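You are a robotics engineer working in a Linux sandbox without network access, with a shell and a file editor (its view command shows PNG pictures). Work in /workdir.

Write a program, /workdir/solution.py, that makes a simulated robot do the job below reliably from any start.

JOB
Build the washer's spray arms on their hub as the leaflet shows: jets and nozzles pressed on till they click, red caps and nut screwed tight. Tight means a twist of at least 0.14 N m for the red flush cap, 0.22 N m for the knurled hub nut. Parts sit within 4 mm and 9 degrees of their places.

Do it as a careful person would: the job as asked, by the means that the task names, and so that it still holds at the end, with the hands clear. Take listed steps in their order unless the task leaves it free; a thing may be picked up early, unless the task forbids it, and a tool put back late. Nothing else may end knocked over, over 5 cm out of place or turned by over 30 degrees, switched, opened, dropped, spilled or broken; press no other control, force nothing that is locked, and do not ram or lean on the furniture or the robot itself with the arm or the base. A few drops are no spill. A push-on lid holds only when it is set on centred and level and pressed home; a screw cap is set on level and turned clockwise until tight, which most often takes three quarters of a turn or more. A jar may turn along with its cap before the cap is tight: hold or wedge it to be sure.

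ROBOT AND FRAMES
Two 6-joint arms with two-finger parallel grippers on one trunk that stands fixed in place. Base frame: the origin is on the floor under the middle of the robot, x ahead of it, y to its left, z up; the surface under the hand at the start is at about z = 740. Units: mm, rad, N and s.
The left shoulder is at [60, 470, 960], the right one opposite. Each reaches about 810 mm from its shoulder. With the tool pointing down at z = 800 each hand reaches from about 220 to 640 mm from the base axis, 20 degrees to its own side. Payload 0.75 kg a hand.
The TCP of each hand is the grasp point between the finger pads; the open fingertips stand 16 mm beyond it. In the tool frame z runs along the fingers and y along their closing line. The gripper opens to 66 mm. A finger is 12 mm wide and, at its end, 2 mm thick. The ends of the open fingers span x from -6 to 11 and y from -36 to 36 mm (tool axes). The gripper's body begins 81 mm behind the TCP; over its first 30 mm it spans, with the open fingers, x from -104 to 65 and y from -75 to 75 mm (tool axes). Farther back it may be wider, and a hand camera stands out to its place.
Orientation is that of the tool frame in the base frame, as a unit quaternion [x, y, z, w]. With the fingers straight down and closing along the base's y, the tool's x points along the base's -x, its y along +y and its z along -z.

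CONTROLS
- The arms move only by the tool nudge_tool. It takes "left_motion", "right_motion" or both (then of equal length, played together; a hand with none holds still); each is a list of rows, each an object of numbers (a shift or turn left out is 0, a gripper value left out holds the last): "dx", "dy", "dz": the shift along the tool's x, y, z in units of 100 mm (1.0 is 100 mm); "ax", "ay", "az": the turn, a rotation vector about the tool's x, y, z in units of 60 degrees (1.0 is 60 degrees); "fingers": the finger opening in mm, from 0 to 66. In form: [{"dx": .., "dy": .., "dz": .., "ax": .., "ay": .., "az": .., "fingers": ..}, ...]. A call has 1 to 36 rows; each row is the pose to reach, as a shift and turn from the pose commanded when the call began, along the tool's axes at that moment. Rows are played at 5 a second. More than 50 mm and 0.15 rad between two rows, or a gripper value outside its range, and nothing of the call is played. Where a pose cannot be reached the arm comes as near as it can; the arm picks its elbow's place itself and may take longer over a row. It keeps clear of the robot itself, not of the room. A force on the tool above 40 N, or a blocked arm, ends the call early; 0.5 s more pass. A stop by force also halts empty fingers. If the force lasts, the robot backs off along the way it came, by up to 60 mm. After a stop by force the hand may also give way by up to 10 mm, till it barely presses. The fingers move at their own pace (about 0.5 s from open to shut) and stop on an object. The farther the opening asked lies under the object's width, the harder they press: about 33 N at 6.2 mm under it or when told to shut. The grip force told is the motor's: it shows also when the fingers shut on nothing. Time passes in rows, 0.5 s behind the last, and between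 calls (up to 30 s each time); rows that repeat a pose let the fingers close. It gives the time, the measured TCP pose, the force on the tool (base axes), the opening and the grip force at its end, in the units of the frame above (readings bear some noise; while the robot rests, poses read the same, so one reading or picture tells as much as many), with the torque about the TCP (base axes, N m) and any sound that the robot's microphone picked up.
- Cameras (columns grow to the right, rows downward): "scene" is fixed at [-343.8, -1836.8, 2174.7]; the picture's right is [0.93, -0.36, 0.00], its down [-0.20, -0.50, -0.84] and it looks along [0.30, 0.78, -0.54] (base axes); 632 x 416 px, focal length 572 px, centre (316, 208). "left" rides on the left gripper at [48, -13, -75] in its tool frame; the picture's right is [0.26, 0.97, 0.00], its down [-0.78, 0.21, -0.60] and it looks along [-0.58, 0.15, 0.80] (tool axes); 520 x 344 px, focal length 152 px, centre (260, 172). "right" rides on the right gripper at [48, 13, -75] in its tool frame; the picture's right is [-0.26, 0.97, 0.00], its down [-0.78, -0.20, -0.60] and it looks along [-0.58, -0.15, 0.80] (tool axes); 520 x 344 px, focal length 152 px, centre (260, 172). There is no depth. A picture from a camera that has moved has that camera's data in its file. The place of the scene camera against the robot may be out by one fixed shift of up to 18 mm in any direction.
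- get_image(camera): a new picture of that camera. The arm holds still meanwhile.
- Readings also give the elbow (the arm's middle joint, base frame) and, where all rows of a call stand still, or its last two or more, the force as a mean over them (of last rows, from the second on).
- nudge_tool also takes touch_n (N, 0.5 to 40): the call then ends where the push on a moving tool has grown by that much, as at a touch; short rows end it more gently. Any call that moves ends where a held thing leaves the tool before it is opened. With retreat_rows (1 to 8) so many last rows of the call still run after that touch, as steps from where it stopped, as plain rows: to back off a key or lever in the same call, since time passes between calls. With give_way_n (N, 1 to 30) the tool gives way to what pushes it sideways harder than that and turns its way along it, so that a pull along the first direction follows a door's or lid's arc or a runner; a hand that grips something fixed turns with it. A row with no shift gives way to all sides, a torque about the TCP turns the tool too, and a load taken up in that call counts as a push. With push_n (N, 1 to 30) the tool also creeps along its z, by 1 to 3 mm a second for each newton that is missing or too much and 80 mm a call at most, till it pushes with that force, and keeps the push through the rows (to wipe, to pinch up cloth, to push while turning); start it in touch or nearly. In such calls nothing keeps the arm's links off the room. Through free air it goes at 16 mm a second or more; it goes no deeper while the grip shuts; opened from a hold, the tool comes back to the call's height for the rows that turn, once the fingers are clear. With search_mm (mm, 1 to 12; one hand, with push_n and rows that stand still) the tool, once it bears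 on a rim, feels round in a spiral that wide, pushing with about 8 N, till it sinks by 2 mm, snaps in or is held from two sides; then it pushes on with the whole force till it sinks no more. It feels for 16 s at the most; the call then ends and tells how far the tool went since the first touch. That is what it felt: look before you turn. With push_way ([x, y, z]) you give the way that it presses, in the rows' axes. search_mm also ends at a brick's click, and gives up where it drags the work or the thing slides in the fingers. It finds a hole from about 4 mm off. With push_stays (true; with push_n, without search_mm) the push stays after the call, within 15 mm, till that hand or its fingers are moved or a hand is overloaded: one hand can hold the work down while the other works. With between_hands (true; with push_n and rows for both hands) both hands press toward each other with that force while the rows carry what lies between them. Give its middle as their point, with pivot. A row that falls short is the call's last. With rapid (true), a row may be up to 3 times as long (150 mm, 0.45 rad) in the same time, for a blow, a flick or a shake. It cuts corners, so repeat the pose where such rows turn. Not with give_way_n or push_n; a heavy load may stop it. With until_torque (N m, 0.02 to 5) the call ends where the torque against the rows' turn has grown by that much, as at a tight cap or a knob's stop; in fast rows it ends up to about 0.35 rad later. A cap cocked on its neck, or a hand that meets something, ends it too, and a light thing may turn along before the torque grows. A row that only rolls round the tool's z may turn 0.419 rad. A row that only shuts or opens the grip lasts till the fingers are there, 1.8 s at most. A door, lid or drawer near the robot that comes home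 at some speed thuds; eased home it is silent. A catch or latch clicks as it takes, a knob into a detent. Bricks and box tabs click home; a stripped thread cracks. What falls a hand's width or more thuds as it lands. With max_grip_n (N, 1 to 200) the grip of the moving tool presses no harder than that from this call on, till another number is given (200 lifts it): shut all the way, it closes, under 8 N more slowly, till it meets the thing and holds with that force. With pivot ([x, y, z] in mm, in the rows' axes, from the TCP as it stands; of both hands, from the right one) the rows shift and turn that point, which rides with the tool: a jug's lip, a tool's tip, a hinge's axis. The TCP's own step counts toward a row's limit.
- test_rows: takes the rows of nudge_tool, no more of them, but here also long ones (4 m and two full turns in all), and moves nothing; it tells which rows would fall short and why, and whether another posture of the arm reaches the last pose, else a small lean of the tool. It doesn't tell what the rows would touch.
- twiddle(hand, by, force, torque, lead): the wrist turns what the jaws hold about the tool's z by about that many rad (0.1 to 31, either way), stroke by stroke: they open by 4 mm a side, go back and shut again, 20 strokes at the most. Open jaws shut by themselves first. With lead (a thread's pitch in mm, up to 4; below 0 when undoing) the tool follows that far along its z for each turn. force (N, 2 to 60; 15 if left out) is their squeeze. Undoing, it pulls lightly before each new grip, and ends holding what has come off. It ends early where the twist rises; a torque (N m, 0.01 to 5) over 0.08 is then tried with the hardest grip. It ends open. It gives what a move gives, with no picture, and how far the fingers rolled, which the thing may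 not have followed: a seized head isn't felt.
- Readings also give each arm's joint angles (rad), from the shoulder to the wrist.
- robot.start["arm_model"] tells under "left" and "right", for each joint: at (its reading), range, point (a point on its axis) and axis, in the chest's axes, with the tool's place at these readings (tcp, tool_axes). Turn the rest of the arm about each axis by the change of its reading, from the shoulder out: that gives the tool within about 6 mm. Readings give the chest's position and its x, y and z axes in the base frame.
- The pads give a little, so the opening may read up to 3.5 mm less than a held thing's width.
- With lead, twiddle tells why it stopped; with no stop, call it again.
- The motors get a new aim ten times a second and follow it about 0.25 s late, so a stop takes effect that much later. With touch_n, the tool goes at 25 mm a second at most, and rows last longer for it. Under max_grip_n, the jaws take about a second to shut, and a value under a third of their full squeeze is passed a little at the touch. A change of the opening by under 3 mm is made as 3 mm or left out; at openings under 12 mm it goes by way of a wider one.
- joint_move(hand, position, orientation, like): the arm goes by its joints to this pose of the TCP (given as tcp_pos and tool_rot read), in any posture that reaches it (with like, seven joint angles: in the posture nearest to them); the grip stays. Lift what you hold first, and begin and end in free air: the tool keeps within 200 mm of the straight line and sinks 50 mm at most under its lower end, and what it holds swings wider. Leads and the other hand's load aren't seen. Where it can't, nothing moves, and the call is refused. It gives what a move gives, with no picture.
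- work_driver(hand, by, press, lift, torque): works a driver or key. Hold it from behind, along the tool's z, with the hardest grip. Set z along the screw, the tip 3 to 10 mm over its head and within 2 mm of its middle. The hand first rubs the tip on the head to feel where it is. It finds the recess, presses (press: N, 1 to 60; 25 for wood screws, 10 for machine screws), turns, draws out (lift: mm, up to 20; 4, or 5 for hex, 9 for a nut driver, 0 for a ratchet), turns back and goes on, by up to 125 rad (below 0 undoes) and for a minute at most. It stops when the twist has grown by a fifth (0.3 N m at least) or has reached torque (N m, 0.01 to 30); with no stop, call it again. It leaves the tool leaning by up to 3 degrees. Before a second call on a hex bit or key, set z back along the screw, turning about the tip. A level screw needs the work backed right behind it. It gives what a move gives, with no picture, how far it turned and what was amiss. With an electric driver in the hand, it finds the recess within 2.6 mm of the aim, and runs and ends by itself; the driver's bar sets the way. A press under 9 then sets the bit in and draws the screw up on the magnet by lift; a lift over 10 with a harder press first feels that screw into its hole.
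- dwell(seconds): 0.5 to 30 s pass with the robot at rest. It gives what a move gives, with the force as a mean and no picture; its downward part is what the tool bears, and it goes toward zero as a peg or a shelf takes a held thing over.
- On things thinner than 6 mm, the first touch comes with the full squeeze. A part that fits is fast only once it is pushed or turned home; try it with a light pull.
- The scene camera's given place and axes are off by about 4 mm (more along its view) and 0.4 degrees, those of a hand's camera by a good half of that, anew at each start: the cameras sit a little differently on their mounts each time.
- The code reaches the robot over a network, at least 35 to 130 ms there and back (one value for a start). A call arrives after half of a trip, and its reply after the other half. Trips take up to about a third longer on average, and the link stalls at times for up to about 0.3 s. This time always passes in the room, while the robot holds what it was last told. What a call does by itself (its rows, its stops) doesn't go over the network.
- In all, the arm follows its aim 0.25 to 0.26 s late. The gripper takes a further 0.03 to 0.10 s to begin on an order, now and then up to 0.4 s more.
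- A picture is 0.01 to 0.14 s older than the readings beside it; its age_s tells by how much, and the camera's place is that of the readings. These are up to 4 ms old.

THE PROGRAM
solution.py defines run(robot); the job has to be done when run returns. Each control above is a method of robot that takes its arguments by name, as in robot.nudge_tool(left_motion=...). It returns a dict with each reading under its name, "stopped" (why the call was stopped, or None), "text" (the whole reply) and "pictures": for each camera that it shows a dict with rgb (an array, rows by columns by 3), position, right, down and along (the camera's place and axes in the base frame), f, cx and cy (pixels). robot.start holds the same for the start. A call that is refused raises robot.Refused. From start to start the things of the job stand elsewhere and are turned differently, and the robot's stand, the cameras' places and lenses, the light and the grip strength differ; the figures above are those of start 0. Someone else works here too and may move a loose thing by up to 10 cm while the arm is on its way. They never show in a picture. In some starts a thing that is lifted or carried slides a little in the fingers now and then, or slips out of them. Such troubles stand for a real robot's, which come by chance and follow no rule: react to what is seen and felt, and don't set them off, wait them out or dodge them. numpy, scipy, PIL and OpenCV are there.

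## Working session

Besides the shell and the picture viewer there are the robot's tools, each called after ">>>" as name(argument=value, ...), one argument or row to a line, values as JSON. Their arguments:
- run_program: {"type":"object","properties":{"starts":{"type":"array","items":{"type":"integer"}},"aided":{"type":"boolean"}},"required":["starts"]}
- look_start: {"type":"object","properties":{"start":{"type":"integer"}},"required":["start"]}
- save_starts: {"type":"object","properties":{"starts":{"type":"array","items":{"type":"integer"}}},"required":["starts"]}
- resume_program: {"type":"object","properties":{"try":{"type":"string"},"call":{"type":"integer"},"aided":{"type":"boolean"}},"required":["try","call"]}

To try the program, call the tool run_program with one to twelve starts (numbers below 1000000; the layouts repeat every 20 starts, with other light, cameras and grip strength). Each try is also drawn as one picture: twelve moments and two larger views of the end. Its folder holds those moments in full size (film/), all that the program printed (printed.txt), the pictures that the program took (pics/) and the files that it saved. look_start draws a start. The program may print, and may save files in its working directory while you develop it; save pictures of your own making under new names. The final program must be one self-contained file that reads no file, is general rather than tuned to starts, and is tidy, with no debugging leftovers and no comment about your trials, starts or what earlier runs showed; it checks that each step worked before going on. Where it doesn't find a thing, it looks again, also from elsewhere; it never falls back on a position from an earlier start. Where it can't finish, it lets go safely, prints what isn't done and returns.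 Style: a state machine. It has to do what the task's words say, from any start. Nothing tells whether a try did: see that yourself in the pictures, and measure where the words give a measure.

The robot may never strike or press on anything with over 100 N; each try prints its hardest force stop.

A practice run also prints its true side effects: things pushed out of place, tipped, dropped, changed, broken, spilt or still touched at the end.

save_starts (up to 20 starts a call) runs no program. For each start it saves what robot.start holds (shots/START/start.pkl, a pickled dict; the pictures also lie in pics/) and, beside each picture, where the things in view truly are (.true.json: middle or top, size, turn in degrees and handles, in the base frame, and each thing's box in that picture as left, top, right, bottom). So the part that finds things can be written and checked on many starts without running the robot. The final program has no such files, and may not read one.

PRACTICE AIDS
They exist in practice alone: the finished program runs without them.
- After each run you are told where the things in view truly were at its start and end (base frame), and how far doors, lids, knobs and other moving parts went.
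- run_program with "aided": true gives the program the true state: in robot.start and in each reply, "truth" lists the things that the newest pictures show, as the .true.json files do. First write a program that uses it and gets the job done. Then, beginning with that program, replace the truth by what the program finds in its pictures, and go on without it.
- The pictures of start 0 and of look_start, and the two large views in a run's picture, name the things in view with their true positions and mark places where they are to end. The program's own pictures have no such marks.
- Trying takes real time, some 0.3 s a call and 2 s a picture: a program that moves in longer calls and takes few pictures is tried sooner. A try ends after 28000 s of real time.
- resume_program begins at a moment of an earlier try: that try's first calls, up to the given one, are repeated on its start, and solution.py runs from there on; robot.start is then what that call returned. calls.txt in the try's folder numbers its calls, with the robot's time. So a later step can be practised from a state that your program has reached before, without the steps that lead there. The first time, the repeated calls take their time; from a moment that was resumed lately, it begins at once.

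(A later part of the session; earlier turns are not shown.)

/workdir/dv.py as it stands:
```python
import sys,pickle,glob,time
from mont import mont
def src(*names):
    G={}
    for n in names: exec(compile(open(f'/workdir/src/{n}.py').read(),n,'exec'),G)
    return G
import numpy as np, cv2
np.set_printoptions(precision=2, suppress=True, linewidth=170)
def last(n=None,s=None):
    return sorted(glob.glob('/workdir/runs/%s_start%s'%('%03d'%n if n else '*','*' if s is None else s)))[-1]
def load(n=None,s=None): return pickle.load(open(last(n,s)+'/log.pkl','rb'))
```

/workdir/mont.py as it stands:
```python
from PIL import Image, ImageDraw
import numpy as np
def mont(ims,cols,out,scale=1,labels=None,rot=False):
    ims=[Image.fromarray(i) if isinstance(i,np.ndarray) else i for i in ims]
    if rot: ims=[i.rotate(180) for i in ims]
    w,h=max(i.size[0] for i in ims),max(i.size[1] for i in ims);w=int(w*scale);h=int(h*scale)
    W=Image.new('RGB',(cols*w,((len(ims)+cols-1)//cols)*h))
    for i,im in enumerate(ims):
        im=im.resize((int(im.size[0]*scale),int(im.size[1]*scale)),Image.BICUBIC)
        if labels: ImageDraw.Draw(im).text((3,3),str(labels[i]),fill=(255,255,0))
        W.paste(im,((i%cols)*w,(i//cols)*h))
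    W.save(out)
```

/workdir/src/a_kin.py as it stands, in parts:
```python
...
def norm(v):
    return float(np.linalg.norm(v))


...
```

```bash
cd /workdir && python3 - <<'EOF'
from dv import *
L,N=load(43,50)
print([ (j['range']) for j in L[0][2]['arm_model']['right']['joints']] if 'joints' in L[0][2]['arm_model']['right'] else L[0][2]['arm_model']['right'])
EOF
python3 tr.py 43 50 321 460 -d -a | cut -c1-170 | grep -v "adj red" | head -150
```

```text
{'at': [0.86341, 0.06877, 0.0, 1.25681, 0.00157, 1.83591, 0.85818], 'range': [[-3.05433, 3.05433], [-1.81514, 1.22173], [0.0, 0.0], [0.03491, 3.10669], [-3.05433, 3.05433], [-1.8326, 2.19911], [-3.05433, 3.05433]], 'point': [[60.0, -470.0, -48.0], [60.0, -470.0, 0.0], [60.0, -470.0, 0.0], [112.0, -409.2, 295.2], [238.1, -261.7, 343.7], [301.1, -188.0, 368.0], [299.6, -189.4, 263.3]], 'axis': [[0.0, 0.0, 1.0], [-0.7601, 0.6498, 0.0], [0.0, 0.0, 0.0], [-0.7601, 0.6498, 0.0], [0.6304, 0.7374, 0.2427], [-0.7603, 0.6495, 0.0016], [-0.0142, -0.0142, -0.9998]], 'slides': [False, False, False, False, False, False, False], 'tcp': [298.4, -190.8, 168.3], 'tool_axes': [[-0.9999, -0.0048, 0.0134], [-0.005, 0.9999, -0.0141], [-0.0134, -0.0141, -0.9998]]}
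   321 adj blue jet [466.6 -294.1 803.4] moved [0.0 0.3 0.4] [-0.0 -0.0 0.0] m 1.00
321 602s >fetch  r seat 6 red cap [411.3 183.9 740.0] cost 3.0 left tilt 35 pick -84 place [469.8 -46.7 803.0] -52
   322 drive r at [298.3 -519.6 1000.9] miss [-1.7 0.4 0.9] [-0.2 -0.1 -0.0] F [5 -1 1] T [0.02 -0.04 0.05] op 34.5  
   323 drive l at [409.1 188.8 832.7] miss [-1.9 1.5 -1.4] [0.2 0.6 0.2] F [-4 2 2] T [0.04 0.09 -0.04] op 42.9  
   325 drive l at [410.2 187.8 791.6] miss [-1.5 0.0 -1.3] [0.1 0.4 0.1] F [0 0 2] T [-0.02 0.06 0.01] op 42.9  
   327 drive l at [411.1 187.4 767.0] miss [-0.7 -0.1 -0.5] [0.1 0.0 -0.2] F [-4 2 3] T [-0.04 0.08 -0.03] op 42.9  
   328 drive l at [411.6 186.2 763.4] miss [-0.1 -1.4 0.9] [-0.0 -0.2 -0.2] F [-2 1 3] T [-0.03 0.07 -0.04] op 42.9  
   330 drive l at [411.8 186.0 763.2] miss [0.2 -0.3 0.2] [-0.1 0.1 0.2] F [0 1 -0] T [0.04 0.04 0.01] op 26.8  
   331 drive l at [412.7 183.6 754.3] miss [0.9 -0.5 -0.1] [0.0 -0.1 -0.1] F [4 -3 -6] T [0.06 -0.07 0.05] op 26.8  
331 621s >line_up  l seat 6
   332 drive l at [468.0 -48.3 854.4] miss [-1.9 -1.6 0.4] [0.1 -0.2 -0.4] F [-6 8 0] T [-0.10 -0.06 -0.04] op 26.8  
   333 hold [12.4 0.1 20.6] [-0.1 -144.2 -0.2]
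   333 adj wash arm [467.4 -199.0 778.4] moved [0.6 -0.3 -0.6] [-0.2 0.1 -0.1] m 0.92
   334 drive l at [469.4 -46.9 826.7] miss [1.4 -0.0 1.9] [-0.1 -0.4 0.3] F [1 -1 2] T [0.13 0.09 -0.07] op 26.8  
   335 hold [12.4 0.1 20.6] [-0.0 -144.3 -0.1]
   335 adj wash arm [467.6 -199.2 778.3] moved [0.7 -0.6 -0.7] [-0.3 0.1 -0.1] m 0.92
   336 drive l at [467.6 -49.2 816.4] miss [-0.6 -1.9 1.8] [-0.4 -0.2 -0.3] F [1 -2 3] T [0.11 0.08 0.06] op 26.8  
   337 drive l at [468.8 -46.2 813.0] miss [0.7 0.8 -1.6] [0.2 0.0 0.1] F [-1 1 2] T [0.07 0.08 0.06] op 26.8  
   338 drive l at [469.5 -46.3 812.4] miss [1.5 0.7 -2.2] [0.1 0.3 0.2] F [-4 5 1] T [-0.10 -0.05 0.05] op 26.8  
   339 drive l at [468.3 -48.7 817.1] miss [0.1 -1.6 2.5] [-0.0 -0.2 -0.3] F [1 -2 2] T [0.14 0.07 0.06] op 26.8  
339 635s >set_on  l seat 6
   340 drive l at [469.2 -49.1 803.9] miss [1.5 -2.1 7.2] [-0.7 -0.7 0.0] F [1 -2 6] T [0.17 0.09 0.01] op 26.8  
   341 drive l at [467.8 -48.9 803.5] miss [0.2 -2.3 0.1] [-0.5 -0.4 -0.0] F [0 -0 6] T [-0.07 -0.05 -0.03] op 26.8 push 4 
   342 drive l at [467.4 -48.9 803.7] miss [-0.1 -2.3 0.7] [-0.3 -0.4 -0.1] F [1 -0 6] T [-0.08 -0.12 -0.04] op 26.8 push 4 
   343 drive l at [468.5 -49.2 804.6] miss [0.9 -0.3 0.9] [-0.0 -0.3 -0.0] F [2 -2 1] T [0.16 0.14 0.06] op 26.8  
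   344 drive l at [467.9 -47.0 826.7] miss [0.4 1.7 -2.0] [0.4 -0.2 0.0] F [0 1 -4] T [-0.10 -0.08 -0.04] op 26.8  
344 643s !set_on Setback('it stood on the rim')
344 643s >recover  l seat 6
   345 drive l at [468.5 -47.5 827.2] miss [0.5 -0.5 0.5] [-0.1 -0.3 -0.1] F [5 -6 -0] T [0.01 -0.03 -0.01] op 26.8  
   346 drive l at [468.6 -47.3 838.9] miss [0.1 0.1 -3.4] [0.2 0.1 -0.1] F [1 -1 -4] T [-0.05 -0.07 -0.02] op 26.8  
346 645s >line_up  l seat 6
   347 drive l at [468.9 -46.3 854.4] miss [0.4 0.3 1.1] [-0.1 -0.3 0.0] F [-5 8 -0] T [-0.11 -0.04 -0.08] op 26.8  
   348 hold [12.5 0.1 20.6] [-0.1 -143.5 -0.1]
   348 adj wash arm [467.7 -199.1 778.6] moved [-0.1 -0.5 -0.4] [-0.2 0.1 -0.2] m 0.93
   349 drive l at [467.1 -46.4 826.2] miss [0.2 0.7 1.2] [-0.2 0.0 -0.1] F [1 -2 2] T [0.06 0.08 0.08] op 26.8  
   350 hold [12.5 0.1 20.6] [0.0 -143.6 0.1]
   350 adj wash arm [467.7 -199.3 778.4] moved [-0.2 -0.7 -0.6] [-0.3 0.1 -0.2] m 0.92
   351 drive l at [468.3 -48.1 816.5] miss [1.2 -0.8 1.8] [-0.1 -0.1 -0.2] F [-6 8 1] T [0.08 0.06 0.03] op 26.8  
   352 drive l at [468.1 -49.2 818.4] miss [1.0 -1.8 3.7] [-0.6 -0.2 0.1] F [-2 3 2] T [0.07 0.11 0.08] op 26.8  
   353 drive l at [466.6 -48.0 814.6] miss [-0.4 -0.7 -0.1] [-0.2 0.1 0.2] F [-4 6 1] T [0.08 0.07 0.04] op 26.8  
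353 654s >set_on  l seat 6
   354 drive l at [469.2 -48.4 804.6] miss [1.4 -1.3 7.9] [-0.5 -0.7 0.0] F [4 -5 2] T [0.18 0.12 0.03] op 26.8  
   355 drive l at [467.4 -48.4 803.5] miss [-0.2 -1.7 -0.6] [-0.4 -0.4 -0.4] F [2 -2 6] T [-0.08 -0.09 -0.04] op 26.8 push 4 
   356 drive l at [467.4 -48.3 803.5] miss [-0.3 -1.6 0.5] [-0.4 -0.4 -0.3] F [1 -0 6] T [0.01 -0.03 -0.07] op 26.8 push 4 
   357 drive l at [468.2 -48.2 804.5] miss [0.7 0.1 1.0] [-0.0 -0.2 -0.0] F [5 -7 1] T [0.10 0.12 -0.02] op 26.8  
   358 drive l at [466.8 -47.7 824.8] miss [-0.6 0.5 -3.8] [0.4 0.0 -0.4] F [0 0 -4] T [-0.08 -0.07 -0.05] op 26.8  
358 662s !set_on Setback('it stood on the rim')
358 662s >recover  l seat 6
   359 drive l at [467.5 -48.3 825.3] miss [0.6 -0.6 0.5] [-0.1 -0.2 -0.0] F [2 -2 -0] T [0.04 0.04 -0.02] op 26.8  
   360 drive l at [468.0 -48.5 837.6] miss [0.5 -0.3 -4.7] [0.4 0.1 -0.2] F [-1 -1 -5] T [-0.01 -0.10 -0.04] op 26.8  
360 664s >line_up  l seat 6
   361 drive l at [470.0 -47.9 854.6] miss [2.7 -1.3 1.3] [-0.1 -0.2 -0.3] F [-1 2 -3] T [-0.07 -0.05 -0.04] op 26.8  
   362 hold [12.5 0.0 20.6] [-0.1 -143.6 -0.2]
   362 adj wash arm [468.1 -199.4 778.6] moved [0.2 -0.7 -0.4] [-0.3 0.1 0.0] m 0.91
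   363 drive l at [468.4 -47.6 824.2] miss [1.0 -0.4 -0.7] [0.0 -0.1 0.0] F [2 -1 2] T [0.10 0.09 -0.05] op 26.8  
   364 hold [12.5 0.1 20.6] [-0.0 -143.5 -0.0]
   364 adj wash arm [467.9 -199.5 778.6] moved [0.1 -0.8 -0.4] [-0.3 0.1 -0.0] m 0.92
   365 drive l at [466.1 -45.8 814.2] miss [-0.4 0.5 -0.7] [-0.0 -0.0 0.1] F [1 -1 2] T [0.10 0.06 0.03] op 26.8  
365 670s >set_on  l seat 6
   366 drive l at [466.8 -48.7 804.8] miss [-0.4 -2.5 7.9] [-0.6 -0.7 0.0] F [6 -7 0] T [0.10 0.06 0.06] op 26.8  
   367 drive l at [464.4 -48.0 803.9] miss [-2.5 -2.3 -0.4] [-0.2 -0.0 -0.1] F [-1 1 5] T [-0.09 -0.04 0.03] op 26.8 push 4 
   368 drive l at [464.5 -47.9 803.9] miss [-2.4 -2.1 0.5] [-0.2 -0.1 -0.1] F [-3 3 6] T [-0.07 -0.07 0.00] op 26.8 push 4 
   369 drive l at [465.7 -47.8 804.4] miss [1.0 0.0 0.5] [0.0 -0.3 0.1] F [0 0 2] T [0.01 0.04 -0.03] op 26.8  
   370 drive l at [462.9 -47.3 827.7] miss [-1.5 0.5 -1.7] [0.1 0.2 -0.3] F [0 0 -4] T [-0.01 -0.03 -0.06] op 26.8  
370 678s !set_on Setback('it stood on the rim')
370 678s >recover  l seat 6
   371 drive l at [463.4 -47.0 827.8] miss [0.4 0.3 0.1] [0.2 -0.2 -0.1] F [2 -2 -0] T [0.14 0.06 -0.08] op 26.8  
   372 drive l at [462.4 -46.7 840.9] miss [-0.9 0.3 -1.9] [0.2 0.2 -0.1] F [0 1 -4] T [-0.06 -0.07 -0.04] op 26.8  
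372 680s >line_up  l seat 6
   373 drive l at [467.8 -45.3 851.4] miss [0.5 1.1 -1.9] [0.3 -0.1 -0.2] F [-5 8 0] T [-0.04 -0.08 -0.08] op 26.8  
   374 hold [12.4 0.1 20.6] [-0.0 -143.6 -0.1]
   374 adj wash arm [468.0 -199.6 778.4] moved [0.1 -0.9 -0.6] [-0.2 0.1 -0.3] m 0.93
   375 drive l at [465.8 -45.6 823.1] miss [-0.4 1.8 -1.6] [0.3 0.0 -0.0] F [1 0 2] T [0.07 0.09 -0.05] op 26.8  
   376 hold [12.4 0.1 20.7] [-0.1 -144.0 -0.1]
   376 adj wash arm [468.3 -199.4 778.3] moved [0.4 -0.7 -0.7] [-0.2 0.1 -0.3] m 0.94
   377 drive l at [466.3 -47.5 812.8] miss [-1.0 0.7 -1.9] [0.0 0.2 0.2] F [-6 7 1] T [0.11 0.04 -0.07] op 26.8  
   378 drive l at [467.3 -48.2 816.0] miss [-0.1 0.2 1.3] [-0.3 0.1 0.2] F [-3 5 1] T [0.11 0.07 0.04] op 26.8  
378 687s >set_on  l seat 6
   379 drive l at [470.0 -49.3 805.2] miss [0.8 -1.3 8.6] [-0.2 -0.7 -0.2] F [4 -6 0] T [0.11 0.07 0.06] op 26.8  
   380 drive l at [468.8 -49.3 804.2] miss [-0.3 -1.8 -0.5] [-0.0 -0.5 -0.2] F [0 1 6] T [-0.02 -0.01 -0.05] op 26.8 push 4 
   381 drive l at [468.7 -49.3 804.0] miss [-0.4 -1.8 0.3] [-0.0 -0.5 -0.2] F [-1 2 6] T [-0.04 -0.05 -0.03] op 26.8 push 4 
   382 drive l at [469.6 -49.3 804.4] miss [0.7 0.0 0.4] [-0.0 -0.3 0.1] F [2 -2 2] T [0.00 0.06 -0.07] op 26.8  
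   383 drive l at [469.1 -48.7 829.3] miss [0.3 0.6 -0.0] [0.0 -0.2 0.1] F [0 1 -4] T [-0.08 -0.07 -0.05] op 26.8  
383 695s !set_on Setback('it stood on the rim')
383 695s >recover  l seat 6
   384 drive l at [470.6 -49.0 829.8] miss [1.3 -0.3 0.5] [-0.0 -0.5 -0.1] F [4 -2 -0] T [-0.04 -0.05 -0.04] op 26.8  
   385 drive l at [470.9 -48.3 846.1] miss [0.2 0.7 1.3] [0.0 -0.2 0.1] F [1 1 -3] T [-0.03 -0.11 -0.04] op 26.8  
385 697s >line_up  l seat 6
   386 drive l at [465.7 -46.7 852.2] miss [-0.5 -0.1 -1.3] [-0.1 -0.2 -0.2] F [-4 7 1] T [-0.02 -0.01 -0.09] op 26.8  
   387 hold [12.4 0.1 20.6] [0.0 -143.6 -0.0]
   387 adj wash arm [468.1 -199.3 778.5] moved [0.2 -0.7 -0.5] [-0.2 0.1 -0.1] m 0.94
   388 drive l at [465.6 -47.0 822.5] miss [-2.0 0.2 -2.4] [0.2 0.2 -0.1] F [1 -1 2] T [0.10 0.04 -0.02] op 26.8  
   389 hold [12.5 0.1 20.6] [-0.0 -143.7 0.0]
   389 adj wash arm [468.0 -199.5 778.3] moved [0.1 -0.9 -0.7] [-0.3 0.1 -0.2] m 0.95
   390 drive l at [467.1 -47.3 812.5] miss [-1.6 -0.8 -2.1] [0.2 -0.0 -0.2] F [-6 8 2] T [0.07 0.07 0.05] op 26.8  
   391 drive l at [467.1 -49.2 817.8] miss [-1.8 -2.5 3.2] [-0.1 -0.4 -0.3] F [-5 4 2] T [0.08 0.11 0.07] op 26.8  
   392 drive l at [468.1 -45.5 813.0] miss [-0.5 1.0 -1.5] [0.3 0.0 -0.3] F [-6 6 1] T [0.06 0.09 0.03] op 26.8  
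   393 drive l at [467.3 -48.0 812.9] miss [-1.4 -1.6 -1.7] [0.4 0.0 -0.2] F [-6 7 2] T [0.08 0.13 -0.01] op 26.8  
393 707s >set_on  l seat 6
   394 drive l at [473.3 -48.5 804.1] miss [4.2 -1.9 7.5] [-0.8 -0.6 0.2] F [1 -1 5] T [0.15 0.14 0.04] op 26.8  
   395 drive l at [471.8 -48.3 803.4] miss [2.8 -2.2 -0.2] [-0.6 -0.4 0.1] F [2 -2 6] T [-0.03 -0.09 -0.06] op 26.8 push 4 
   396 drive l at [471.7 -48.2 803.4] miss [2.7 -2.0 0.5] [-0.5 -0.3 0.2] F [3 -3 5] T [-0.08 -0.09 -0.01] op 26.8 push 4 
   397 drive l at [472.2 -48.2 804.4] miss [0.6 0.2 1.0] [-0.3 0.2 0.1] F [0 -1 -0] T [-0.02 -0.01 0.04] op 26.8  
   398 drive l at [472.0 -46.8 829.2] miss [0.4 1.3 0.7] [0.1 0.1 0.3] F [0 0 -4] T [-0.07 -0.05 -0.05] op 26.8  
398 716s !set_on Setback('it stood on the rim')
398 716s >recover  l seat 6
   399 drive l at [471.2 -46.8 829.0] miss [-0.7 0.0 -0.3] [0.1 0.2 -0.1] F [-1 1 -1] T [-0.11 -0.08 -0.03] op 26.8  
   400 drive l at [469.6 -45.9 844.4] miss [-1.5 0.8 0.4] [0.1 0.4 -0.0] F [-1 -1 -4] T [-0.05 -0.09 0.01] op 26.8  
400 718s >line_up  l seat 6
   401 drive l at [467.3 -45.9 853.8] miss [-0.3 0.7 0.4] [-0.1 -0.0 0.2] F [-6 8 0] T [-0.09 -0.11 -0.04] op 26.8  
   402 hold [12.4 0.1 20.6] [-0.0 -143.6 -0.1]
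   402 adj wash arm [468.0 -199.5 778.5] moved [0.1 -0.9 -0.5] [-0.2 0.1 -0.2] m 0.91
   403 drive l at [469.2 -49.0 826.9] miss [0.8 -1.4 2.0] [-0.3 -0.3 -0.3] F [1 -1 2] T [0.05 0.09 0.02] op 26.8  
   404 hold [12.5 0.1 20.6] [0.0 -143.4 0.1]
   404 adj wash arm [467.9 -199.4 778.4] moved [0.0 -0.8 -0.6] [-0.3 0.1 -0.3] m 0.92
   405 drive l at [468.0 -48.3 814.9] miss [0.5 -0.2 0.3] [0.0 -0.2 -0.1] F [-0 2 2] T [0.08 0.10 -0.04] op 26.8  
405 723s >set_on  l seat 6
   406 drive l at [469.7 -49.9 805.0] miss [2.8 -1.8 8.3] [-0.7 -0.5 0.2] F [5 -7 0] T [0.15 0.06 0.01] op 26.8  
   407 drive l at [466.7 -49.6 803.7] miss [0.0 -2.0 -0.8] [-0.5 -0.1 0.0] F [5 -8 4] T [0.00 -0.04 -0.01] op 26.8 push 4 
   408 drive l at [466.8 -49.4 803.7] miss [0.0 -1.8 0.5] [-0.5 -0.1 0.0] F [3 -3 5] T [-0.06 -0.04 -0.04] op 26.8 push 4 
   409 drive l at [467.7 -49.7 804.6] miss [1.0 -0.1 0.8] [-0.3 0.0 -0.0] F [3 -4 -1] T [0.05 0.05 0.02] op 26.8  
   410 drive l at [466.5 -50.0 828.9] miss [-0.2 -0.6 0.2] [0.1 0.3 0.0] F [1 0 -4] T [-0.09 -0.08 -0.07] op 26.8  
410 731s !set_on Setback('it stood on the rim')
410 731s >recover  l seat 6
   411 drive l at [465.7 -51.8 829.9] miss [-0.7 -1.6 0.9] [-0.6 0.2 0.0] F [3 -4 -1] T [-0.09 -0.06 0.04] op 26.8  
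   412 drive l at [465.7 -51.8 846.8] miss [-0.1 -0.0 1.9] [0.1 -0.0 -0.2] F [1 -1 -4] T [-0.06 -0.08 -0.04] op 26.8  
412 733s >set_aside  l seat 6
412 733s >put_down  l seat 6
   413 drive l at [493.8 121.9 766.3] miss [1.4 0.6 1.3] [-0.3 0.1 0.4] F [1 -1 2] T [-0.01 -0.03 0.04] op 26.8  
   414 hold [12.6 0.2 20.6] [0.0 -143.2 0.1]
   415 drive l at [490.6 120.8 742.8] miss [-1.7 -0.6 -2.2] [-0.1 0.4 -0.0] F [0 1 2] T [0.00 0.08 0.00] op 26.8  
   416 drive l at [491.8 120.7 739.1] miss [-0.7 -0.7 0.6] [-0.0 -0.1 -0.2] F [-4 3 4] T [0.01 0.07 -0.04] op 26.8  
   417 drive l at [491.6 121.2 738.7] miss [-0.1 0.4 -0.3] [0.2 0.2 0.0] F [-0 1 -1] T [0.02 -0.13 -0.01] op 26.8  
   419 drive l at [491.0 119.6 768.5] miss [-0.7 -1.0 1.4] [-0.1 0.4 -0.2] F [5 -3 -4] T [0.00 -0.09 -0.02] op 42.9  
419 744s >fetch  l seat 6 red cap [491.8 120.7 740.0] cost 3.5 left tilt 24 pick -39 place [468.4 -46.5 802.2] -52
   420 drive l at [491.6 119.5 837.9] miss [0.8 -2.0 3.8] [-0.3 -0.4 -0.2] F [1 -0 -3] T [0.04 0.06 -0.09] op 42.9  
   422 drive l at [488.4 122.2 792.8] miss [-1.3 0.6 -0.2] [0.3 0.2 -0.2] F [2 -1 2] T [0.05 0.07 -0.04] op 42.9  
   424 drive l at [487.5 121.5 766.8] miss [-2.0 -0.1 -0.9] [-0.0 0.5 0.2] F [1 0 2] T [0.06 0.09 0.05] op 42.9  
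   425 drive l at [487.6 121.5 761.9] miss [-1.9 -0.1 -0.8] [-0.0 0.4 0.1] F [-2 0 2] T [0.07 0.09 0.02] op 42.9  
   426 drive l at [491.0 122.5 762.6] miss [1.5 0.9 -0.1] [-0.1 -0.2 0.0] F [1 -0 2] T [0.04 0.09 -0.04] op 42.9  
   427 drive l at [489.3 120.6 762.4] miss [-0.2 -1.0 -0.4] [0.0 -0.1 -0.3] F [2 -1 2] T [0.07 0.10 -0.07] op 42.9  
   429 drive l at [488.9 121.4 761.8] miss [0.1 0.1 0.1] [0.1 0.0 0.0] F [-0 1 -1] T [0.04 0.07 0.00] op 26.6  
   430 drive l at [490.1 119.1 754.3] miss [0.1 -1.2 -0.3] [-0.2 0.1 0.1] F [3 -3 -3] T [-0.05 -0.05 0.04] op 26.6  
430 761s >line_up  l seat 6
   431 drive l at [469.4 -48.4 855.1] miss [0.9 -1.7 1.8] [-0.5 -0.2 -0.1] F [-3 3 0] T [0.03 0.02 0.04] op 26.6  
   432 hold [8.5 0.1 21.3] [0.0 -155.1 0.1]
   432 adj wash arm [468.0 -199.2 778.3] moved [0.1 -0.5 -0.7] [-0.1 0.0 -0.2] m 0.90
   433 drive l at [467.2 -47.0 826.0] miss [0.1 0.0 1.0] [0.1 -0.1 0.1] F [2 -1 2] T [-0.01 0.02 -0.08] op 26.6  
   434 hold [8.5 0.0 21.3] [0.0 -155.5 0.1]
   434 adj wash arm [468.0 -199.1 778.4] moved [0.1 -0.4 -0.6] [-0.1 0.0 -0.1] m 0.91
```

```bash
cd /workdir && cat > ldg.py <<'EOF'
# landings: miss before/at landing in (outward, tangential) of the carrying arm
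from dv import *
import os
rows=[]
for run in map(int,sys.argv[1:]):
  for d in sorted(glob.glob('runs/%03d_start*'%run)):
    s=int(d.split('start')[1])
    if not os.path.exists(d+'/log.pkl'): continue
    L,N=load(run,s); cnt={}
    for n,(i,t,k) in enumerate(N):
        if t=='>set_on':
            pre=[x for x in N[:n] if x[1]=='drive'][-1][2]
            m=n+1; dr=[]
            while N[m][1] not in('<set_on','!set_on'):
                if N[m][1]=='drive': dr.append(N[m][2])
                m+=1
            ok=N[m][1]=='<set_on'
            hub=k['hub'][1]; pl=k['place'][1]; o=(pl-hub)*[1,1,0]; o/=np.linalg.norm(o); tg=np.cross([0,0,1],o)
            cnt[k['seat']]=cnt.get(k['seat'],0)+1
            mv=k['move']; hd=mv[5]; a=np.array([np.cos(hd),np.sin(hd),0]); l=np.cross([0,0,1],a)
            f=lambda x:(x['pose'][0]+x['pose'][1]@k['hold'][0])-(x['goal'][0]+x['goal'][1]@k['hold'][0])
            if len(dr)<3: continue
            rows.append(dict(run=run,s=s,seat=k['seat'],kind=k['part'][0],n=cnt[k['seat']],ok=ok,hand=k['hand'],tilt=np.degrees(mv[2]),o=o,tg=tg,a=a,l=l,pre=f(pre),m0=f(dr[0]),m2=f(dr[2]),call=i,lever=np.linalg.norm((pl-hub)[:2])))
pickle.dump(rows,open('/tmp/ldg.pkl','wb'))
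for kind in('red cap','blue jet','yellow nozzle'):
    R=[r for r in rows if r['kind']==kind]
    print(kind,[(n,sum(r['ok'] for r in R if r['n']==n),sum(r['n']==n for r in R)) for n in range(1,12) if any(r['n']==n for r in R)])
for r in rows:
    if r['kind']=='red cap': print(r['run'],r['s'],r['seat'],r['n'],'OK ' if r['ok'] else 'rim',r['hand'][0],'%2.0f'%r['tilt'],'out/ahead %4.1f'%(r['o']@r['a']),*['%s %5.1f %5.1f %5.1f |'%(n,r[n]@r['o'],r[n]@r['tg'],r[n][2]) for n in('pre','m0','m2')])
EOF
python3 ldg.py 38 40 43
```

```text
red cap [(1, 58, 70), (2, 6, 12), (3, 4, 6), (4, 0, 2), (5, 0, 2), (6, 0, 2), (7, 1, 2), (8, 1, 1)]
blue jet [(1, 133, 140), (2, 5, 7), (3, 2, 2)]
yellow nozzle [(1, 196, 198), (2, 10, 10)]
38 20 6 1 OK  l  0 out/ahead -0.5 pre  -1.0   0.6  -0.2 | m0   2.2  -1.4   2.4 | m2   2.0  -1.3   0.6 |
38 20 7 1 OK  l 35 out/ahead  0.8 pre  -0.2  -1.1  -0.8 | m0   1.6   1.9   4.4 | m2   1.4   1.3   0.4 |
38 21 6 1 OK  l  0 out/ahead -0.6 pre   0.4  -0.6   1.6 | m0   1.0  -1.0   3.7 | m2   0.9  -0.7   0.4 |
38 21 7 1 OK  l 35 out/ahead  0.8 pre  -0.9   0.7   0.1 | m0   2.1   0.8   4.1 | m2   1.9   0.1   0.4 |
38 22 6 1 OK  l  0 out/ahead -0.7 pre   0.1  -0.7   0.4 | m0   1.7  -0.8   4.2 | m2   1.5  -0.4   0.2 |
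38 22 7 1 OK  r  0 out/ahead -0.6 pre  -0.9   0.5   0.3 | m0   1.9   2.0   3.4 | m2   1.8   1.7   0.4 |
38 23 6 1 rim l  0 out/ahead -0.6 pre  -0.3  -0.7   0.6 | m0  -2.4  -1.8   7.7 | m2  -2.4  -0.3   0.5 |
38 23 6 2 OK  l  0 out/ahead -0.6 pre  -0.6  -0.9   0.4 | m0   2.7  -2.3   4.1 | m2   2.7  -1.7   0.2 |
38 23 7 1 OK  r  0 out/ahead -0.7 pre   0.3   0.4  -0.2 | m0   0.7   0.1   3.8 | m2   0.6   0.0   0.5 |
38 24 6 1 rim l  0 out/ahead -0.6 pre  -0.2  -0.2  -0.2 | m0  -1.0  -3.8   6.0 | m2  -1.4  -1.8   0.6 |
38 24 6 2 OK  l  0 out/ahead -0.6 pre  -0.8  -0.2  -0.1 | m0   1.7  -2.4   2.9 | m2   1.5  -0.9   0.5 |
38 24 7 1 OK  r  0 out/ahead -0.7 pre   0.9  -0.1   0.5 | m0   1.5   1.6   2.6 | m2   1.4   1.5   0.4 |
38 25 6 1 OK  l  0 out/ahead -0.7 pre   0.6   0.4  -0.5 | m0   0.7  -1.1   4.2 | m2   0.5  -0.8   0.4 |
38 25 7 1 OK  r 12 out/ahead -0.6 pre   0.9  -0.8   0.0 | m0   2.2   2.5   2.9 | m2   2.1   2.3   0.4 |
38 26 6 1 OK  l 12 out/ahead -0.6 pre   2.4  -0.1  -1.1 | m0   1.6  -3.0   4.1 | m2   1.7  -1.2   0.3 |
38 26 7 1 OK  r 12 out/ahead -0.6 pre   0.3  -0.7   0.1 | m0   0.2   1.4   3.1 | m2   0.2   0.3   0.5 |
38 27 6 1 OK  l  0 out/ahead -0.5 pre  -0.6  -0.5  -0.1 | m0   1.5  -2.1   2.2 | m2   1.7  -1.5   0.6 |
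38 27 7 1 OK  l 35 out/ahead  0.8 pre  -0.0  -0.2   0.8 | m0   2.1   0.9   5.0 | m2   1.9   0.4   0.4 |
38 28 6 1 OK  l  0 out/ahead -0.7 pre  -0.2   1.1  -0.6 | m0   0.2  -1.1   5.3 | m2   0.0  -0.1   0.3 |
38 28 7 1 OK  r  0 out/ahead -0.6 pre   1.6  -0.2  -0.8 | m0   0.5   1.2   2.3 | m2   0.6   0.2   0.5 |
38 29 6 1 OK  l  0 out/ahead -0.7 pre  -0.1   1.1  -0.8 | m0   0.8  -1.6   2.8 | m2   0.6  -1.6   0.6 |
38 29 7 1 OK  r  0 out/ahead -0.7 pre   0.2   0.6  -1.4 | m0   1.7   1.9   2.8 | m2   1.6   1.9   0.5 |
38 30 6 1 rim l 35 out/ahead -0.8 pre   0.3   1.2  -0.3 | m0  -0.2  -1.9   7.6 | m2   0.8  -0.8  -0.9 |
38 30 6 2 OK  l 35 out/ahead -0.8 pre   0.4   0.2  -0.9 | m0   0.6  -5.1   5.0 | m2   0.7  -3.2   0.4 |
38 30 7 1 OK  r 50 out/ahead -0.3 pre   0.4  -0.2  -1.3 | m0   1.2   2.3   4.0 | m2   1.0   1.5   0.5 |
38 31 6 1 rim l  0 out/ahead -0.6 pre  -0.3  -0.6   0.0 | m0  -0.8  -3.2   7.4 | m2  -1.3  -0.9   0.6 |
38 31 6 2 rim l  0 out/ahead -0.6 pre   0.2   0.8  -0.4 | m0  -2.5  -3.1   7.5 | m2  -2.7  -2.6   0.5 |
38 31 6 3 OK  l  0 out/ahead -0.6 pre  -0.2   0.1  -0.9 | m0   1.0  -1.8   3.2 | m2   1.0  -1.4   0.6 |
38 31 7 1 OK  r  0 out/ahead -0.7 pre   0.5  -0.2  -0.5 | m0   1.6   1.1   3.6 | m2   1.4   1.3   0.4 |
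40 32 6 1 OK  l  0 out/ahead -0.7 pre  -0.0   0.2  -0.8 | m0   0.7  -2.1   4.6 | m2   0.9  -2.3   0.4 |
40 32 7 1 OK  r  0 out/ahead -0.6 pre   0.4  -0.3  -1.3 | m0   1.5   1.5   2.7 | m2   1.4   1.2   0.4 |
40 33 6 1 rim l 12 out/ahead -0.7 pre   0.2   0.8  -1.5 | m0  -2.1  -3.0   7.9 | m2  -2.4  -1.5   0.5 |
40 33 6 2 OK  l 12 out/ahead -0.7 pre   1.2  -0.3  -0.9 | m0  -0.2  -3.0   7.5 | m2   1.2  -1.5  -0.1 |
40 33 7 1 OK  r  0 out/ahead -0.5 pre   0.8   0.8   0.7 | m0   1.3   2.1   3.1 | m2   1.2   0.9   0.5 |
40 35 6 1 rim l  0 out/ahead -0.6 pre   0.2  -0.8   0.7 | m0  -1.6  -1.8   7.9 | m2  -1.8   0.0   0.4 |
40 35 6 2 rim l  0 out/ahead -0.6 pre  -0.2  -0.1  -0.5 | m0  -1.4  -2.1   7.9 | m2  -1.6  -0.4   0.4 |
40 35 6 3 OK  l  0 out/ahead -0.6 pre  -0.1   0.3   1.5 | m0   2.2  -2.8   5.9 | m2   2.4  -1.4   0.3 |
40 35 7 1 OK  r 24 out/ahead -0.6 pre  -0.7  -0.3   0.3 | m0   1.1   2.9   2.6 | m2   1.1   2.6   0.3 |
40 36 6 1 OK  l  0 out/ahead -0.6 pre   0.9  -0.0   0.0 | m0   1.3  -1.4   3.1 | m2   1.2  -0.4   0.5 |
40 36 7 1 OK  r  0 out/ahead -0.6 pre   0.8   0.1  -1.5 | m0   2.0   1.4   3.0 | m2   1.8   2.1   0.6 |
40 37 6 1 OK  l  0 out/ahead -0.6 pre   0.7  -0.4   1.1 | m0   1.1  -1.1   3.8 | m2   1.0   0.2   0.5 |
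40 37 7 1 OK  l 44 out/ahead  0.8 pre   1.2   1.1   2.3 | m0   1.6   0.7   5.4 | m2   1.4   0.0   0.5 |
40 38 6 1 OK  l  0 out/ahead -0.5 pre   1.8   0.2  -0.9 | m0   1.8  -2.8   5.0 | m2   1.7  -1.8   0.3 |
40 38 7 1 OK  r 12 out/ahead -0.7 pre   0.7  -0.5  -1.7 | m0   2.2   2.9   3.1 | m2   2.1   2.8   0.4 |
40 39 6 1 OK  l  0 out/ahead -0.6 pre  -0.6  -0.2   1.0 | m0   1.2  -1.3   2.4 | m2   1.1  -0.7   0.5 |
40 39 7 1 OK  l 35 out/ahead  0.8 pre   0.0   1.0  -1.5 | m0   1.7  -0.4   5.0 | m2   1.5  -0.9   0.4 |
40 40 6 1 OK  l  0 out/ahead -0.5 pre   0.1   1.2   0.1 | m0   2.3  -1.5   1.9 | m2   2.2  -1.2   0.6 |
40 40 7 1 OK  l 35 out/ahead  0.8 pre  -0.0   2.5   1.0 | m0   1.2   0.3   4.9 | m2   0.8  -0.5   0.4 |
40 41 6 1 OK  l  0 out/ahead -0.6 pre   1.3  -0.1   0.1 | m0   1.2  -2.5   3.6 | m2   1.0  -2.2   0.5 |
40 41 7 1 OK  l 35 out/ahead  0.8 pre   1.0  -0.7   0.2 | m0   2.0   0.5   5.3 | m2   1.8   0.1   0.5 |
40 42 6 1 OK  l  0 out/ahead -0.7 pre   0.4  -0.1  -0.6 | m0   0.4   0.5   3.9 | m2   0.2   0.9   0.5 |
40 42 7 1 OK  r  0 out/ahead -0.6 pre   0.8   0.6  -0.3 | m0   1.9   0.2   2.8 | m2   1.9   0.4   0.2 |
40 43 6 1 OK  l  0 out/ahead -0.6 pre  -0.3  -0.3   0.5 | m0   0.6   0.3   4.8 | m2   0.4   1.3   0.5 |
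40 43 7 1 OK  r  0 out/ahead -0.7 pre  -0.1   0.5   1.5 | m0   1.5   1.6   2.8 | m2   1.5   1.3   0.5 |
43 44 6 1 OK  l  0 out/ahead -0.6 pre   0.7  -0.4   0.1 | m0   1.9  -1.6   2.4 | m2   1.7  -1.5   0.5 |
43 44 7 1 OK  r  0 out/ahead -0.7 pre   0.8   0.1  -0.2 | m0   0.7   1.9   3.9 | m2   0.6   1.8   0.5 |
43 45 6 1 OK  l  0 out/ahead -0.7 pre   0.3  -0.0   0.4 | m0  -0.9  -0.9   7.5 | m2   0.9   0.7  -0.6 |
43 45 7 1 OK  r 12 out/ahead -0.6 pre   0.7  -0.8  -0.6 | m0   0.6   1.2   2.7 | m2   0.5   0.6   0.4 |
43 46 6 1 OK  l 12 out/ahead -0.6 pre  -0.5   0.5  -0.2 | m0   0.6  -0.3   3.8 | m2   0.2  -0.4   0.4 |
43 46 7 1 OK  r  0 out/ahead -0.5 pre   0.2   0.5  -0.3 | m0   1.4   0.8   3.8 | m2   1.3   0.5   0.4 |
43 47 6 1 OK  l  0 out/ahead -0.5 pre   0.4  -0.3  -0.6 | m0   1.9  -1.1   4.6 | m2   1.7  -0.9   0.5 |
43 47 7 1 rim l 35 out/ahead  0.8 pre   0.1   0.1   0.4 | m0   1.4   0.8   5.1 | m2   1.2  -1.3   0.5 |
43 47 7 2 rim l 35 out/ahead  0.8 pre  -0.2   1.2  -0.5 | m0   0.4   5.3   9.3 | m2  -1.0   2.5   0.5 |
43 47 7 3 rim l 35 out/ahead  0.8 pre  -1.2   0.3  -2.8 | m0   2.6   1.2   5.8 | m2   2.2   0.1   0.4 |
43 47 7 4 rim l 35 out/ahead  0.8 pre   0.3  -0.4  -0.4 | m0   3.0   4.3  10.0 | m2   0.1   1.3   0.5 |
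43 47 7 5 rim l 35 out/ahead  0.8 pre  -0.9  -0.7  -1.0 | m0   2.3   0.5   6.3 | m2   2.2  -1.4   0.4 |
43 47 7 6 rim l 35 out/ahead  0.8 pre  -1.1   0.5  -0.1 | m0  -0.4   3.9   6.9 | m2  -0.2   3.0   0.2 |
43 47 7 7 OK  l 44 out/ahead  0.9 pre   0.0  -1.1  -0.7 | m0   1.2   0.7   4.4 | m2   1.0  -0.5   0.4 |
43 48 6 1 OK  l  0 out/ahead -0.7 pre   0.4  -0.1   0.7 | m0   2.2  -1.7   3.6 | m2   2.0  -1.1   0.5 |
43 48 7 1 OK  r  0 out/ahead -0.6 pre   0.3  -0.6  -0.2 | m0   1.0   1.3   3.4 | m2   0.9   0.7   0.5 |
43 49 6 1 OK  l  0 out/ahead -0.6 pre   0.2  -0.4   0.3 | m0   1.4  -2.4   3.2 | m2   1.2  -0.9   0.6 |
43 49 7 1 rim r  0 out/ahead -0.7 pre   0.2   0.5  -0.6 | m0  -1.1   3.1   7.4 | m2  -1.2   0.6   0.5 |
43 49 7 2 rim r  0 out/ahead -0.6 pre  -0.5   0.7   0.0 | m0   1.9   2.9   7.0 | m2   2.9   1.6   0.3 |
43 49 7 3 OK  r  0 out/ahead -0.6 pre  -0.8   0.9   0.6 | m0   1.3   2.6   4.2 | m2   1.2   1.5   0.7 |
43 50 6 1 rim l 35 out/ahead -0.8 pre  -1.6  -0.2   2.5 | m0  -2.3  -1.8   7.3 | m2  -2.4  -0.1   0.8 |
43 50 6 2 rim l 35 out/ahead -0.8 pre  -0.8   0.5  -0.1 | m0  -1.6  -1.7   7.9 | m2  -1.8   0.1   0.5 |
43 50 6 3 rim l 35 out/ahead -0.8 pre   0.5   0.4  -0.7 | m0  -2.7   0.1   8.0 | m2  -2.2   2.4   0.5 |
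43 50 6 4 rim l 35 out/ahead -0.8 pre   0.1   0.2   1.3 | m0  -1.4  -1.1   8.6 | m2  -1.8   0.2   0.3 |
43 50 6 5 rim l 35 out/ahead -0.8 pre  -1.5   1.4  -1.7 | m0  -2.2  -4.5   7.6 | m2  -2.2  -2.9   0.5 |
43 50 6 6 rim l 35 out/ahead -0.8 pre  -0.2  -0.6   0.3 | m0  -2.1  -3.0   8.4 | m2  -2.0  -0.1   0.5 |
43 50 6 7 rim l 24 out/ahead -0.8 pre  -0.5   0.2   1.2 | m0  -1.1  -0.9   8.1 | m2  -1.1   1.7   0.4 |
43 50 6 8 OK  l 24 out/ahead -0.8 pre   1.0  -0.2   1.1 | m0   0.5  -4.0   5.6 | m2   0.4  -1.8   0.3 |
43 50 7 1 OK  r 35 out/ahead -0.9 pre   0.1   0.5   0.3 | m0  -0.2   1.6   4.3 | m2  -0.4   1.4   0.4 |
43 51 6 1 OK  l  0 out/ahead -0.6 pre  -0.5   0.7  -0.3 | m0   1.0  -2.3   4.8 | m2   0.8  -1.7   0.5 |
43 51 7 1 rim r  0 out/ahead -0.7 pre  -0.4  -0.5   0.4 | m0  -1.7  -0.1   7.1 | m2  -1.7  -1.5   0.6 |
43 51 7 2 OK  r  0 out/ahead -0.6 pre  -0.9   0.1   0.8 | m0   1.8   4.3   3.5 | m2   1.7   2.8   0.4 |
43 52 6 1 OK  l  0 out/ahead -0.7 pre  -0.1  -0.5   0.4 | m0   1.1  -2.7   6.0 | m2   1.5  -1.9   0.3 |
43 52 7 1 rim r  0 out/ahead -0.6 pre  -0.8  -0.8   1.0 | m0  -1.4   1.9   6.0 | m2  -1.5   0.2   0.4 |
43 52 7 2 OK  r  0 out/ahead -0.6 pre  -0.5  -0.1  -0.2 | m0   1.8   2.5   2.8 | m2   1.6   2.7   0.5 |
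43 53 6 1 rim l 12 out/ahead -0.7 pre   0.4   0.4  -0.5 | m0  -1.5  -3.1   7.7 | m2  -1.8  -0.5   0.5 |
43 53 6 2 rim l 12 out/ahead -0.7 pre  -0.3  -0.3   0.1 | m0  -1.2  -2.8   7.4 | m2  -1.4  -0.8   0.4 |
43 53 6 3 OK  l 12 out/ahead -0.7 pre   0.2   0.0  -2.5 | m0   2.0  -2.4   3.3 | m2   1.8  -1.6   0.5 |
43 53 7 1 OK  r  0 out/ahead -0.5 pre   0.6  -0.6  -0.4 | m0   1.2   0.7   2.6 | m2   1.0   0.8   0.5 |
43 54 6 1 OK  l  0 out/ahead -0.6 pre  -0.5  -0.7   1.7 | m0   1.1  -2.0   2.6 | m2   1.0  -1.8   0.5 |
43 54 7 1 OK  r  0 out/ahead -0.6 pre   0.6   0.1   0.7 | m0   1.8   2.6   4.6 | m2   1.8   2.0   0.3 |
43 59 6 1 OK  l  0 out/ahead -0.6 pre   0.7  -0.2   0.6 | m0   1.2  -2.3   3.3 | m2   1.1  -0.9   0.5 |
43 59 7 1 OK  l 35 out/ahead  0.8 pre   0.4  -0.7  -0.4 | m0   1.8   0.4   4.6 | m2   1.3   0.6   0.6 |
```

```bash
cd /workdir && python3 - <<'EOF'
from dv import *
R=pickle.load(open('/tmp/ldg.pkl','rb'))
for kind in('red cap','blue jet','yellow nozzle'):
    for lev in (50,90,95,130,152):
      for ok in (True,False):
        S=[r for r in R if r['kind']==kind and abs(r['lever']-lev)<2.4 and r['ok']==ok]
        if S:
            A=np.array([[r['pre']@r['o'],r['m0']@r['o'],r['m2']@r['o'],r['pre']@r['a'],r['m0']@r['a'],r['m2']@r['a'],r['m0']@r['l']*(1 if r['hand']=='left' else -1)] for r in S]); print(kind,lev,ok,len(S),A.mean(0),A.std(0))
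for run in (38,40):
  for d in sorted(glob.glob('runs/%03d_start*'%run)):
    L,N=load(run,int(d.split('start')[1]))
    for n,kw,r in L[::-1]:
        if n=='get_image':
            c=[np.array(t['centre']) for t in r.get('truth',[]) if 'cap' in t['name'] and t['centre'][2]>800]
            if len(c)==2: print(c[0],c[1],np.linalg.norm(c[0]-c[1])/2); break
EOF
grep -n "15[23]" old/src_033/c_parts.py; grep -rn "CAP_STUDS" old/*/c_parts.py | head -3
```

```text
red cap 152 True 70 [ 0.25  1.32  1.25 -0.11  0.79  0.33  1.81] [0.68 0.67 0.6  0.65 0.79 0.68 1.24]
red cap 152 False 27 [-0.31 -0.78 -0.97  0.03  2.7   1.27  0.67] [0.56 1.62 1.51 0.62 0.99 1.02 1.39]
blue jet 50 True 70 [ 0.05 -0.48 -0.26 -0.06  0.93  0.37  0.6 ] [0.62 0.78 0.72 0.67 0.86 0.77 0.86]
blue jet 50 False 3 [0.85 1.39 0.56 0.31 3.06 2.3  1.07] [0.15 2.78 2.32 0.72 0.87 0.33 1.4 ]
blue jet 95 True 70 [ 0.2  -0.06 -0.    0.15  1.14  0.38  0.98] [0.66 0.79 0.69 0.74 0.96 0.64 1.16]
blue jet 95 False 6 [ 0.16 -1.37 -1.67  0.23  4.11  2.15  0.32] [0.65 2.7  1.79 0.55 0.93 0.68 1.64]
yellow nozzle 50 True 70 [ 0.07 -0.25 -0.58 -0.06  0.68  0.21 -0.15] [0.71 0.81 0.8  0.68 0.76 0.73 0.87]
yellow nozzle 90 True 69 [ 0.05 -0.06 -0.61 -0.11  0.97  0.28 -0.56] [0.78 1.02 0.95 0.84 0.84 0.74 1.38]
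yellow nozzle 130 True 67 [ 0.12  0.21 -0.16 -0.02  1.45  0.38 -0.74] [0.69 1.28 0.87 0.67 1.02 0.92 1.21]
yellow nozzle 130 False 2 [-0.26  0.29 -1.11  0.3   1.31 -0.9  -1.03] [0.68 1.02 1.43 0.65 0.46 0.06 2.08]
[469. -53. 811.] [471. 253. 811.] 153.00326793895613
[ 419. -103.  811.] [421. 203. 811.] 153.00326793895613
[474. 103. 811.] [ 466. -203.  811.] 153.05227865013967
[ 472. -153.  811.] [469. 153. 811.] 153.00735276449953
[476. 153. 811.] [ 464. -153.  811.] 153.11760186209813
[ 467. -203.  811.] [473. 103. 811.] 153.0294089382822
[ 513. -203.  811.] [527. 103. 811.] 153.16004700965587
[475. 253. 811.] [466. -53. 811.] 153.06616216525453
[471. 103. 811.] [ 470. -203.  811.] 153.00081699128276
[476. 153. 811.] [ 464. -153.  811.] 153.11760186209813
[ 465. -353.  811.] [475. -47. 811.] 153.08167754502824
[472. 153. 811.] [ 469. -153.  811.] 153.00735276449953
[ 469. -203.  811.] [472. 103. 811.] 153.00735276449953
[471.  53. 811.] [ 469. -253.  811.] 153.00326793895613
[522. 154. 811.] [ 519. -152.  811.] 153.00735276449953
[ 469. -152.  811.] [471. 154. 811.] 153.00326793895613
[ 470. -103.  811.] [471. 203. 811.] 153.00081699128276
[ 523. -103.  811.] [518. 203. 811.] 153.02042347346972
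[423. 203. 811.] [ 418. -103.  811.] 153.02042347346972
[469. -53. 811.] [471. 253. 811.] 153.00326793895613
[ 421. -103.  811.] [419. 203. 811.] 153.00326793895613
[472. 103. 811.] [ 469. -203.  811.] 153.00735276449953
[ 470. -153.  811.] [471. 153. 811.] 153.00081699128276
100:JET_PEGS, CAP_STUDS, NOZZLE_PEGS = (50, -50, 95, -95), (152, -152), (130, 90, 50, -50, -90, -130)
old/src_033/c_parts.py:100:JET_PEGS, CAP_STUDS, NOZZLE_PEGS = (50, -50, 95, -95), (152, -152), (130, 90, 50, -50, -90, -130)
old/src_033/c_parts.py:116:                [(0, 154, 0, 19, 24), (0, 14, 0, 26, 24), *[(x, 0, 0, 5.5, 33) for x in JET_PEGS + CAP_STUDS]], 6)
old/src_036/c_parts.py:100:JET_PEGS, CAP_STUDS, NOZZLE_PEGS = (50, -50, 95, -95), (152, -152), (130, 90, 50, -50, -90, -130)
```

```bash
cd /workdir && sed -i "s/call=i,lever/z=(dr[2]['pose'][0]+dr[2]['pose'][1]@k['hold'][0])[2]-pl[2],z1=(dr[1]['pose'][0]+dr[1]['pose'][1]@k['hold'][0])[2]-pl[2],F=dr[2]['force'][2],call=i,lever/" ldg.py && python3 ldg.py 33 38 40 43 >/dev/null; python3 - <<'EOF'
from dv import *
R=pickle.load(open('/tmp/ldg.pkl','rb'))
for kind,play in(('red cap',.05),('blue jet',.05),('yellow nozzle',.12)):
    S=[r for r in R if r['kind']==kind and r['run']>33]
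    v=lambda r:r['z']+(r['lever']-18)*play
    print(kind,'ok ',np.sort([v(r) for r in S if r['ok']]).round(1)[-70:])
    print(kind,'rim',sorted([(round(float(v(r)),1),round(float(r['m2']@r['o']),1),r['s']) for r in S if not r['ok']]))
print([(r['s'],r['hand'][0],round(r['tilt']),round(float(r['z']+134*.05),1),r['ok']) for r in R if r['kind']=='red cap' and r['o']@r['a']>.5])
EOF
```

```text
red cap ok  [2.9 3.  3.2 3.2 3.3 3.3 3.3 3.4 3.4 3.5 3.6 3.6 3.7 3.7 3.7 3.7 3.8 3.8 3.9 4.  4.  4.1 4.1 4.1 4.1 4.1 4.1 4.2 4.3 4.3 4.3 4.4 4.4 4.4 4.4 4.4 4.5 4.5 4.5 4.6 4.6 4.6
 4.7 4.8 4.8 4.8 4.9 4.9 4.9 4.9 5.1 5.1 5.1 5.2 5.2 5.3 5.3 5.3 5.3 5.4 5.5 5.6 5.7 5.7 5.7 5.8 5.9 5.9 6.  6.1]
red cap rim [(5.7, 1.2, 47), (5.9, -0.2, 47), (5.9, 2.9, 49), (6.0, 2.2, 47), (6.3, 2.2, 47), (6.6, -1.5, 52), (7.0, 0.8, 30), (7.3, -1.4, 24), (7.6, -1.7, 51), (8.1, -2.4, 33), (8.2, -1.6, 35), (8.2, -1.4, 53), (8.3, -2.7, 31), (8.3, -1.8, 53), (8.3, -1.2, 49), (8.5, -2.2, 50), (8.5, -1.8, 50), (8.5, -1.1, 50), (8.6, -2.4, 23), (8.6, -1.3, 31), (8.7, -2.4, 50), (8.8, -2.2, 50), (8.8, -2.0, 50), (8.9, -1.8, 50), (9.2, -1.8, 35), (9.6, -1.0, 47), (10.5, 0.1, 47)]
blue jet ok  [1.7 1.7 1.7 1.7 1.7 1.7 1.7 1.8 1.8 1.8 1.8 1.8 1.8 1.8 1.8 1.8 1.8 1.8 1.8 1.9 1.9 1.9 1.9 1.9 1.9 1.9 2.  2.  2.  2.  2.  2.1 2.1 2.1 2.1 2.2 2.2 2.2 2.2 2.3 2.3 2.3
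 2.3 2.3 2.4 2.4 2.4 2.4 2.5 2.5 2.5 2.5 2.5 2.6 2.6 2.6 2.6 2.7 2.8 2.9 2.9 2.9 2.9 3.  3.  3.  3.4 3.5 3.5 3.8]
blue jet rim [(6.7, -2.7, 54), (7.0, 2.5, 20), (7.3, -3.5, 29), (8.3, -2.3, 50), (8.4, 1.1, 44), (8.9, -1.3, 46), (8.9, -0.1, 31), (9.0, -4.0, 46), (9.6, 1.8, 20)]
yellow nozzle ok  [ 8.3  8.3  8.4  8.4  8.4  8.4  8.5  8.5  8.6  8.6  8.6  8.6  8.6  8.6  8.7  8.7  8.7  8.7  8.8  8.9  9.   9.   9.1  9.1  9.1  9.1  9.1  9.1  9.2  9.2  9.2  9.2  9.3
  9.3  9.3  9.3  9.4  9.4  9.5  9.5  9.5  9.5  9.5  9.6  9.6  9.6  9.7  9.7  9.8  9.8  9.8  9.8  9.8  9.9  9.9 10.  10.  10.  10.1 10.1 10.1 10.1 10.1 10.2 10.3 10.3
 10.4 10.6 10.6 11.1]
yellow nozzle rim [(10.6, 0.3, 45), (12.1, -2.5, 54)]
[(17, 'l', 44, 5.2, True), (19, 'l', 35, 4.6, True), (7, 'l', 35, 4.3, True), (20, 'l', 35, 5.3, True), (21, 'l', 35, 5.3, True), (27, 'l', 35, 5.4, True), (37, 'l', 44, 5.9, True), (39, 'l', 35, 5.3, True), (40, 'l', 35, 5.1, True), (41, 'l', 35, 6.1, True), (47, 'l', 35, 5.7, False), (47, 'l', 35, 9.6, False), (47, 'l', 35, 6.1, False), (47, 'l', 35, 10.5, False), (47, 'l', 35, 6.4, False), (47, 'l', 35, 5.9, False), (47, 'l', 44, 4.3, True), (59, 'l', 35, 5.2, True)]
```

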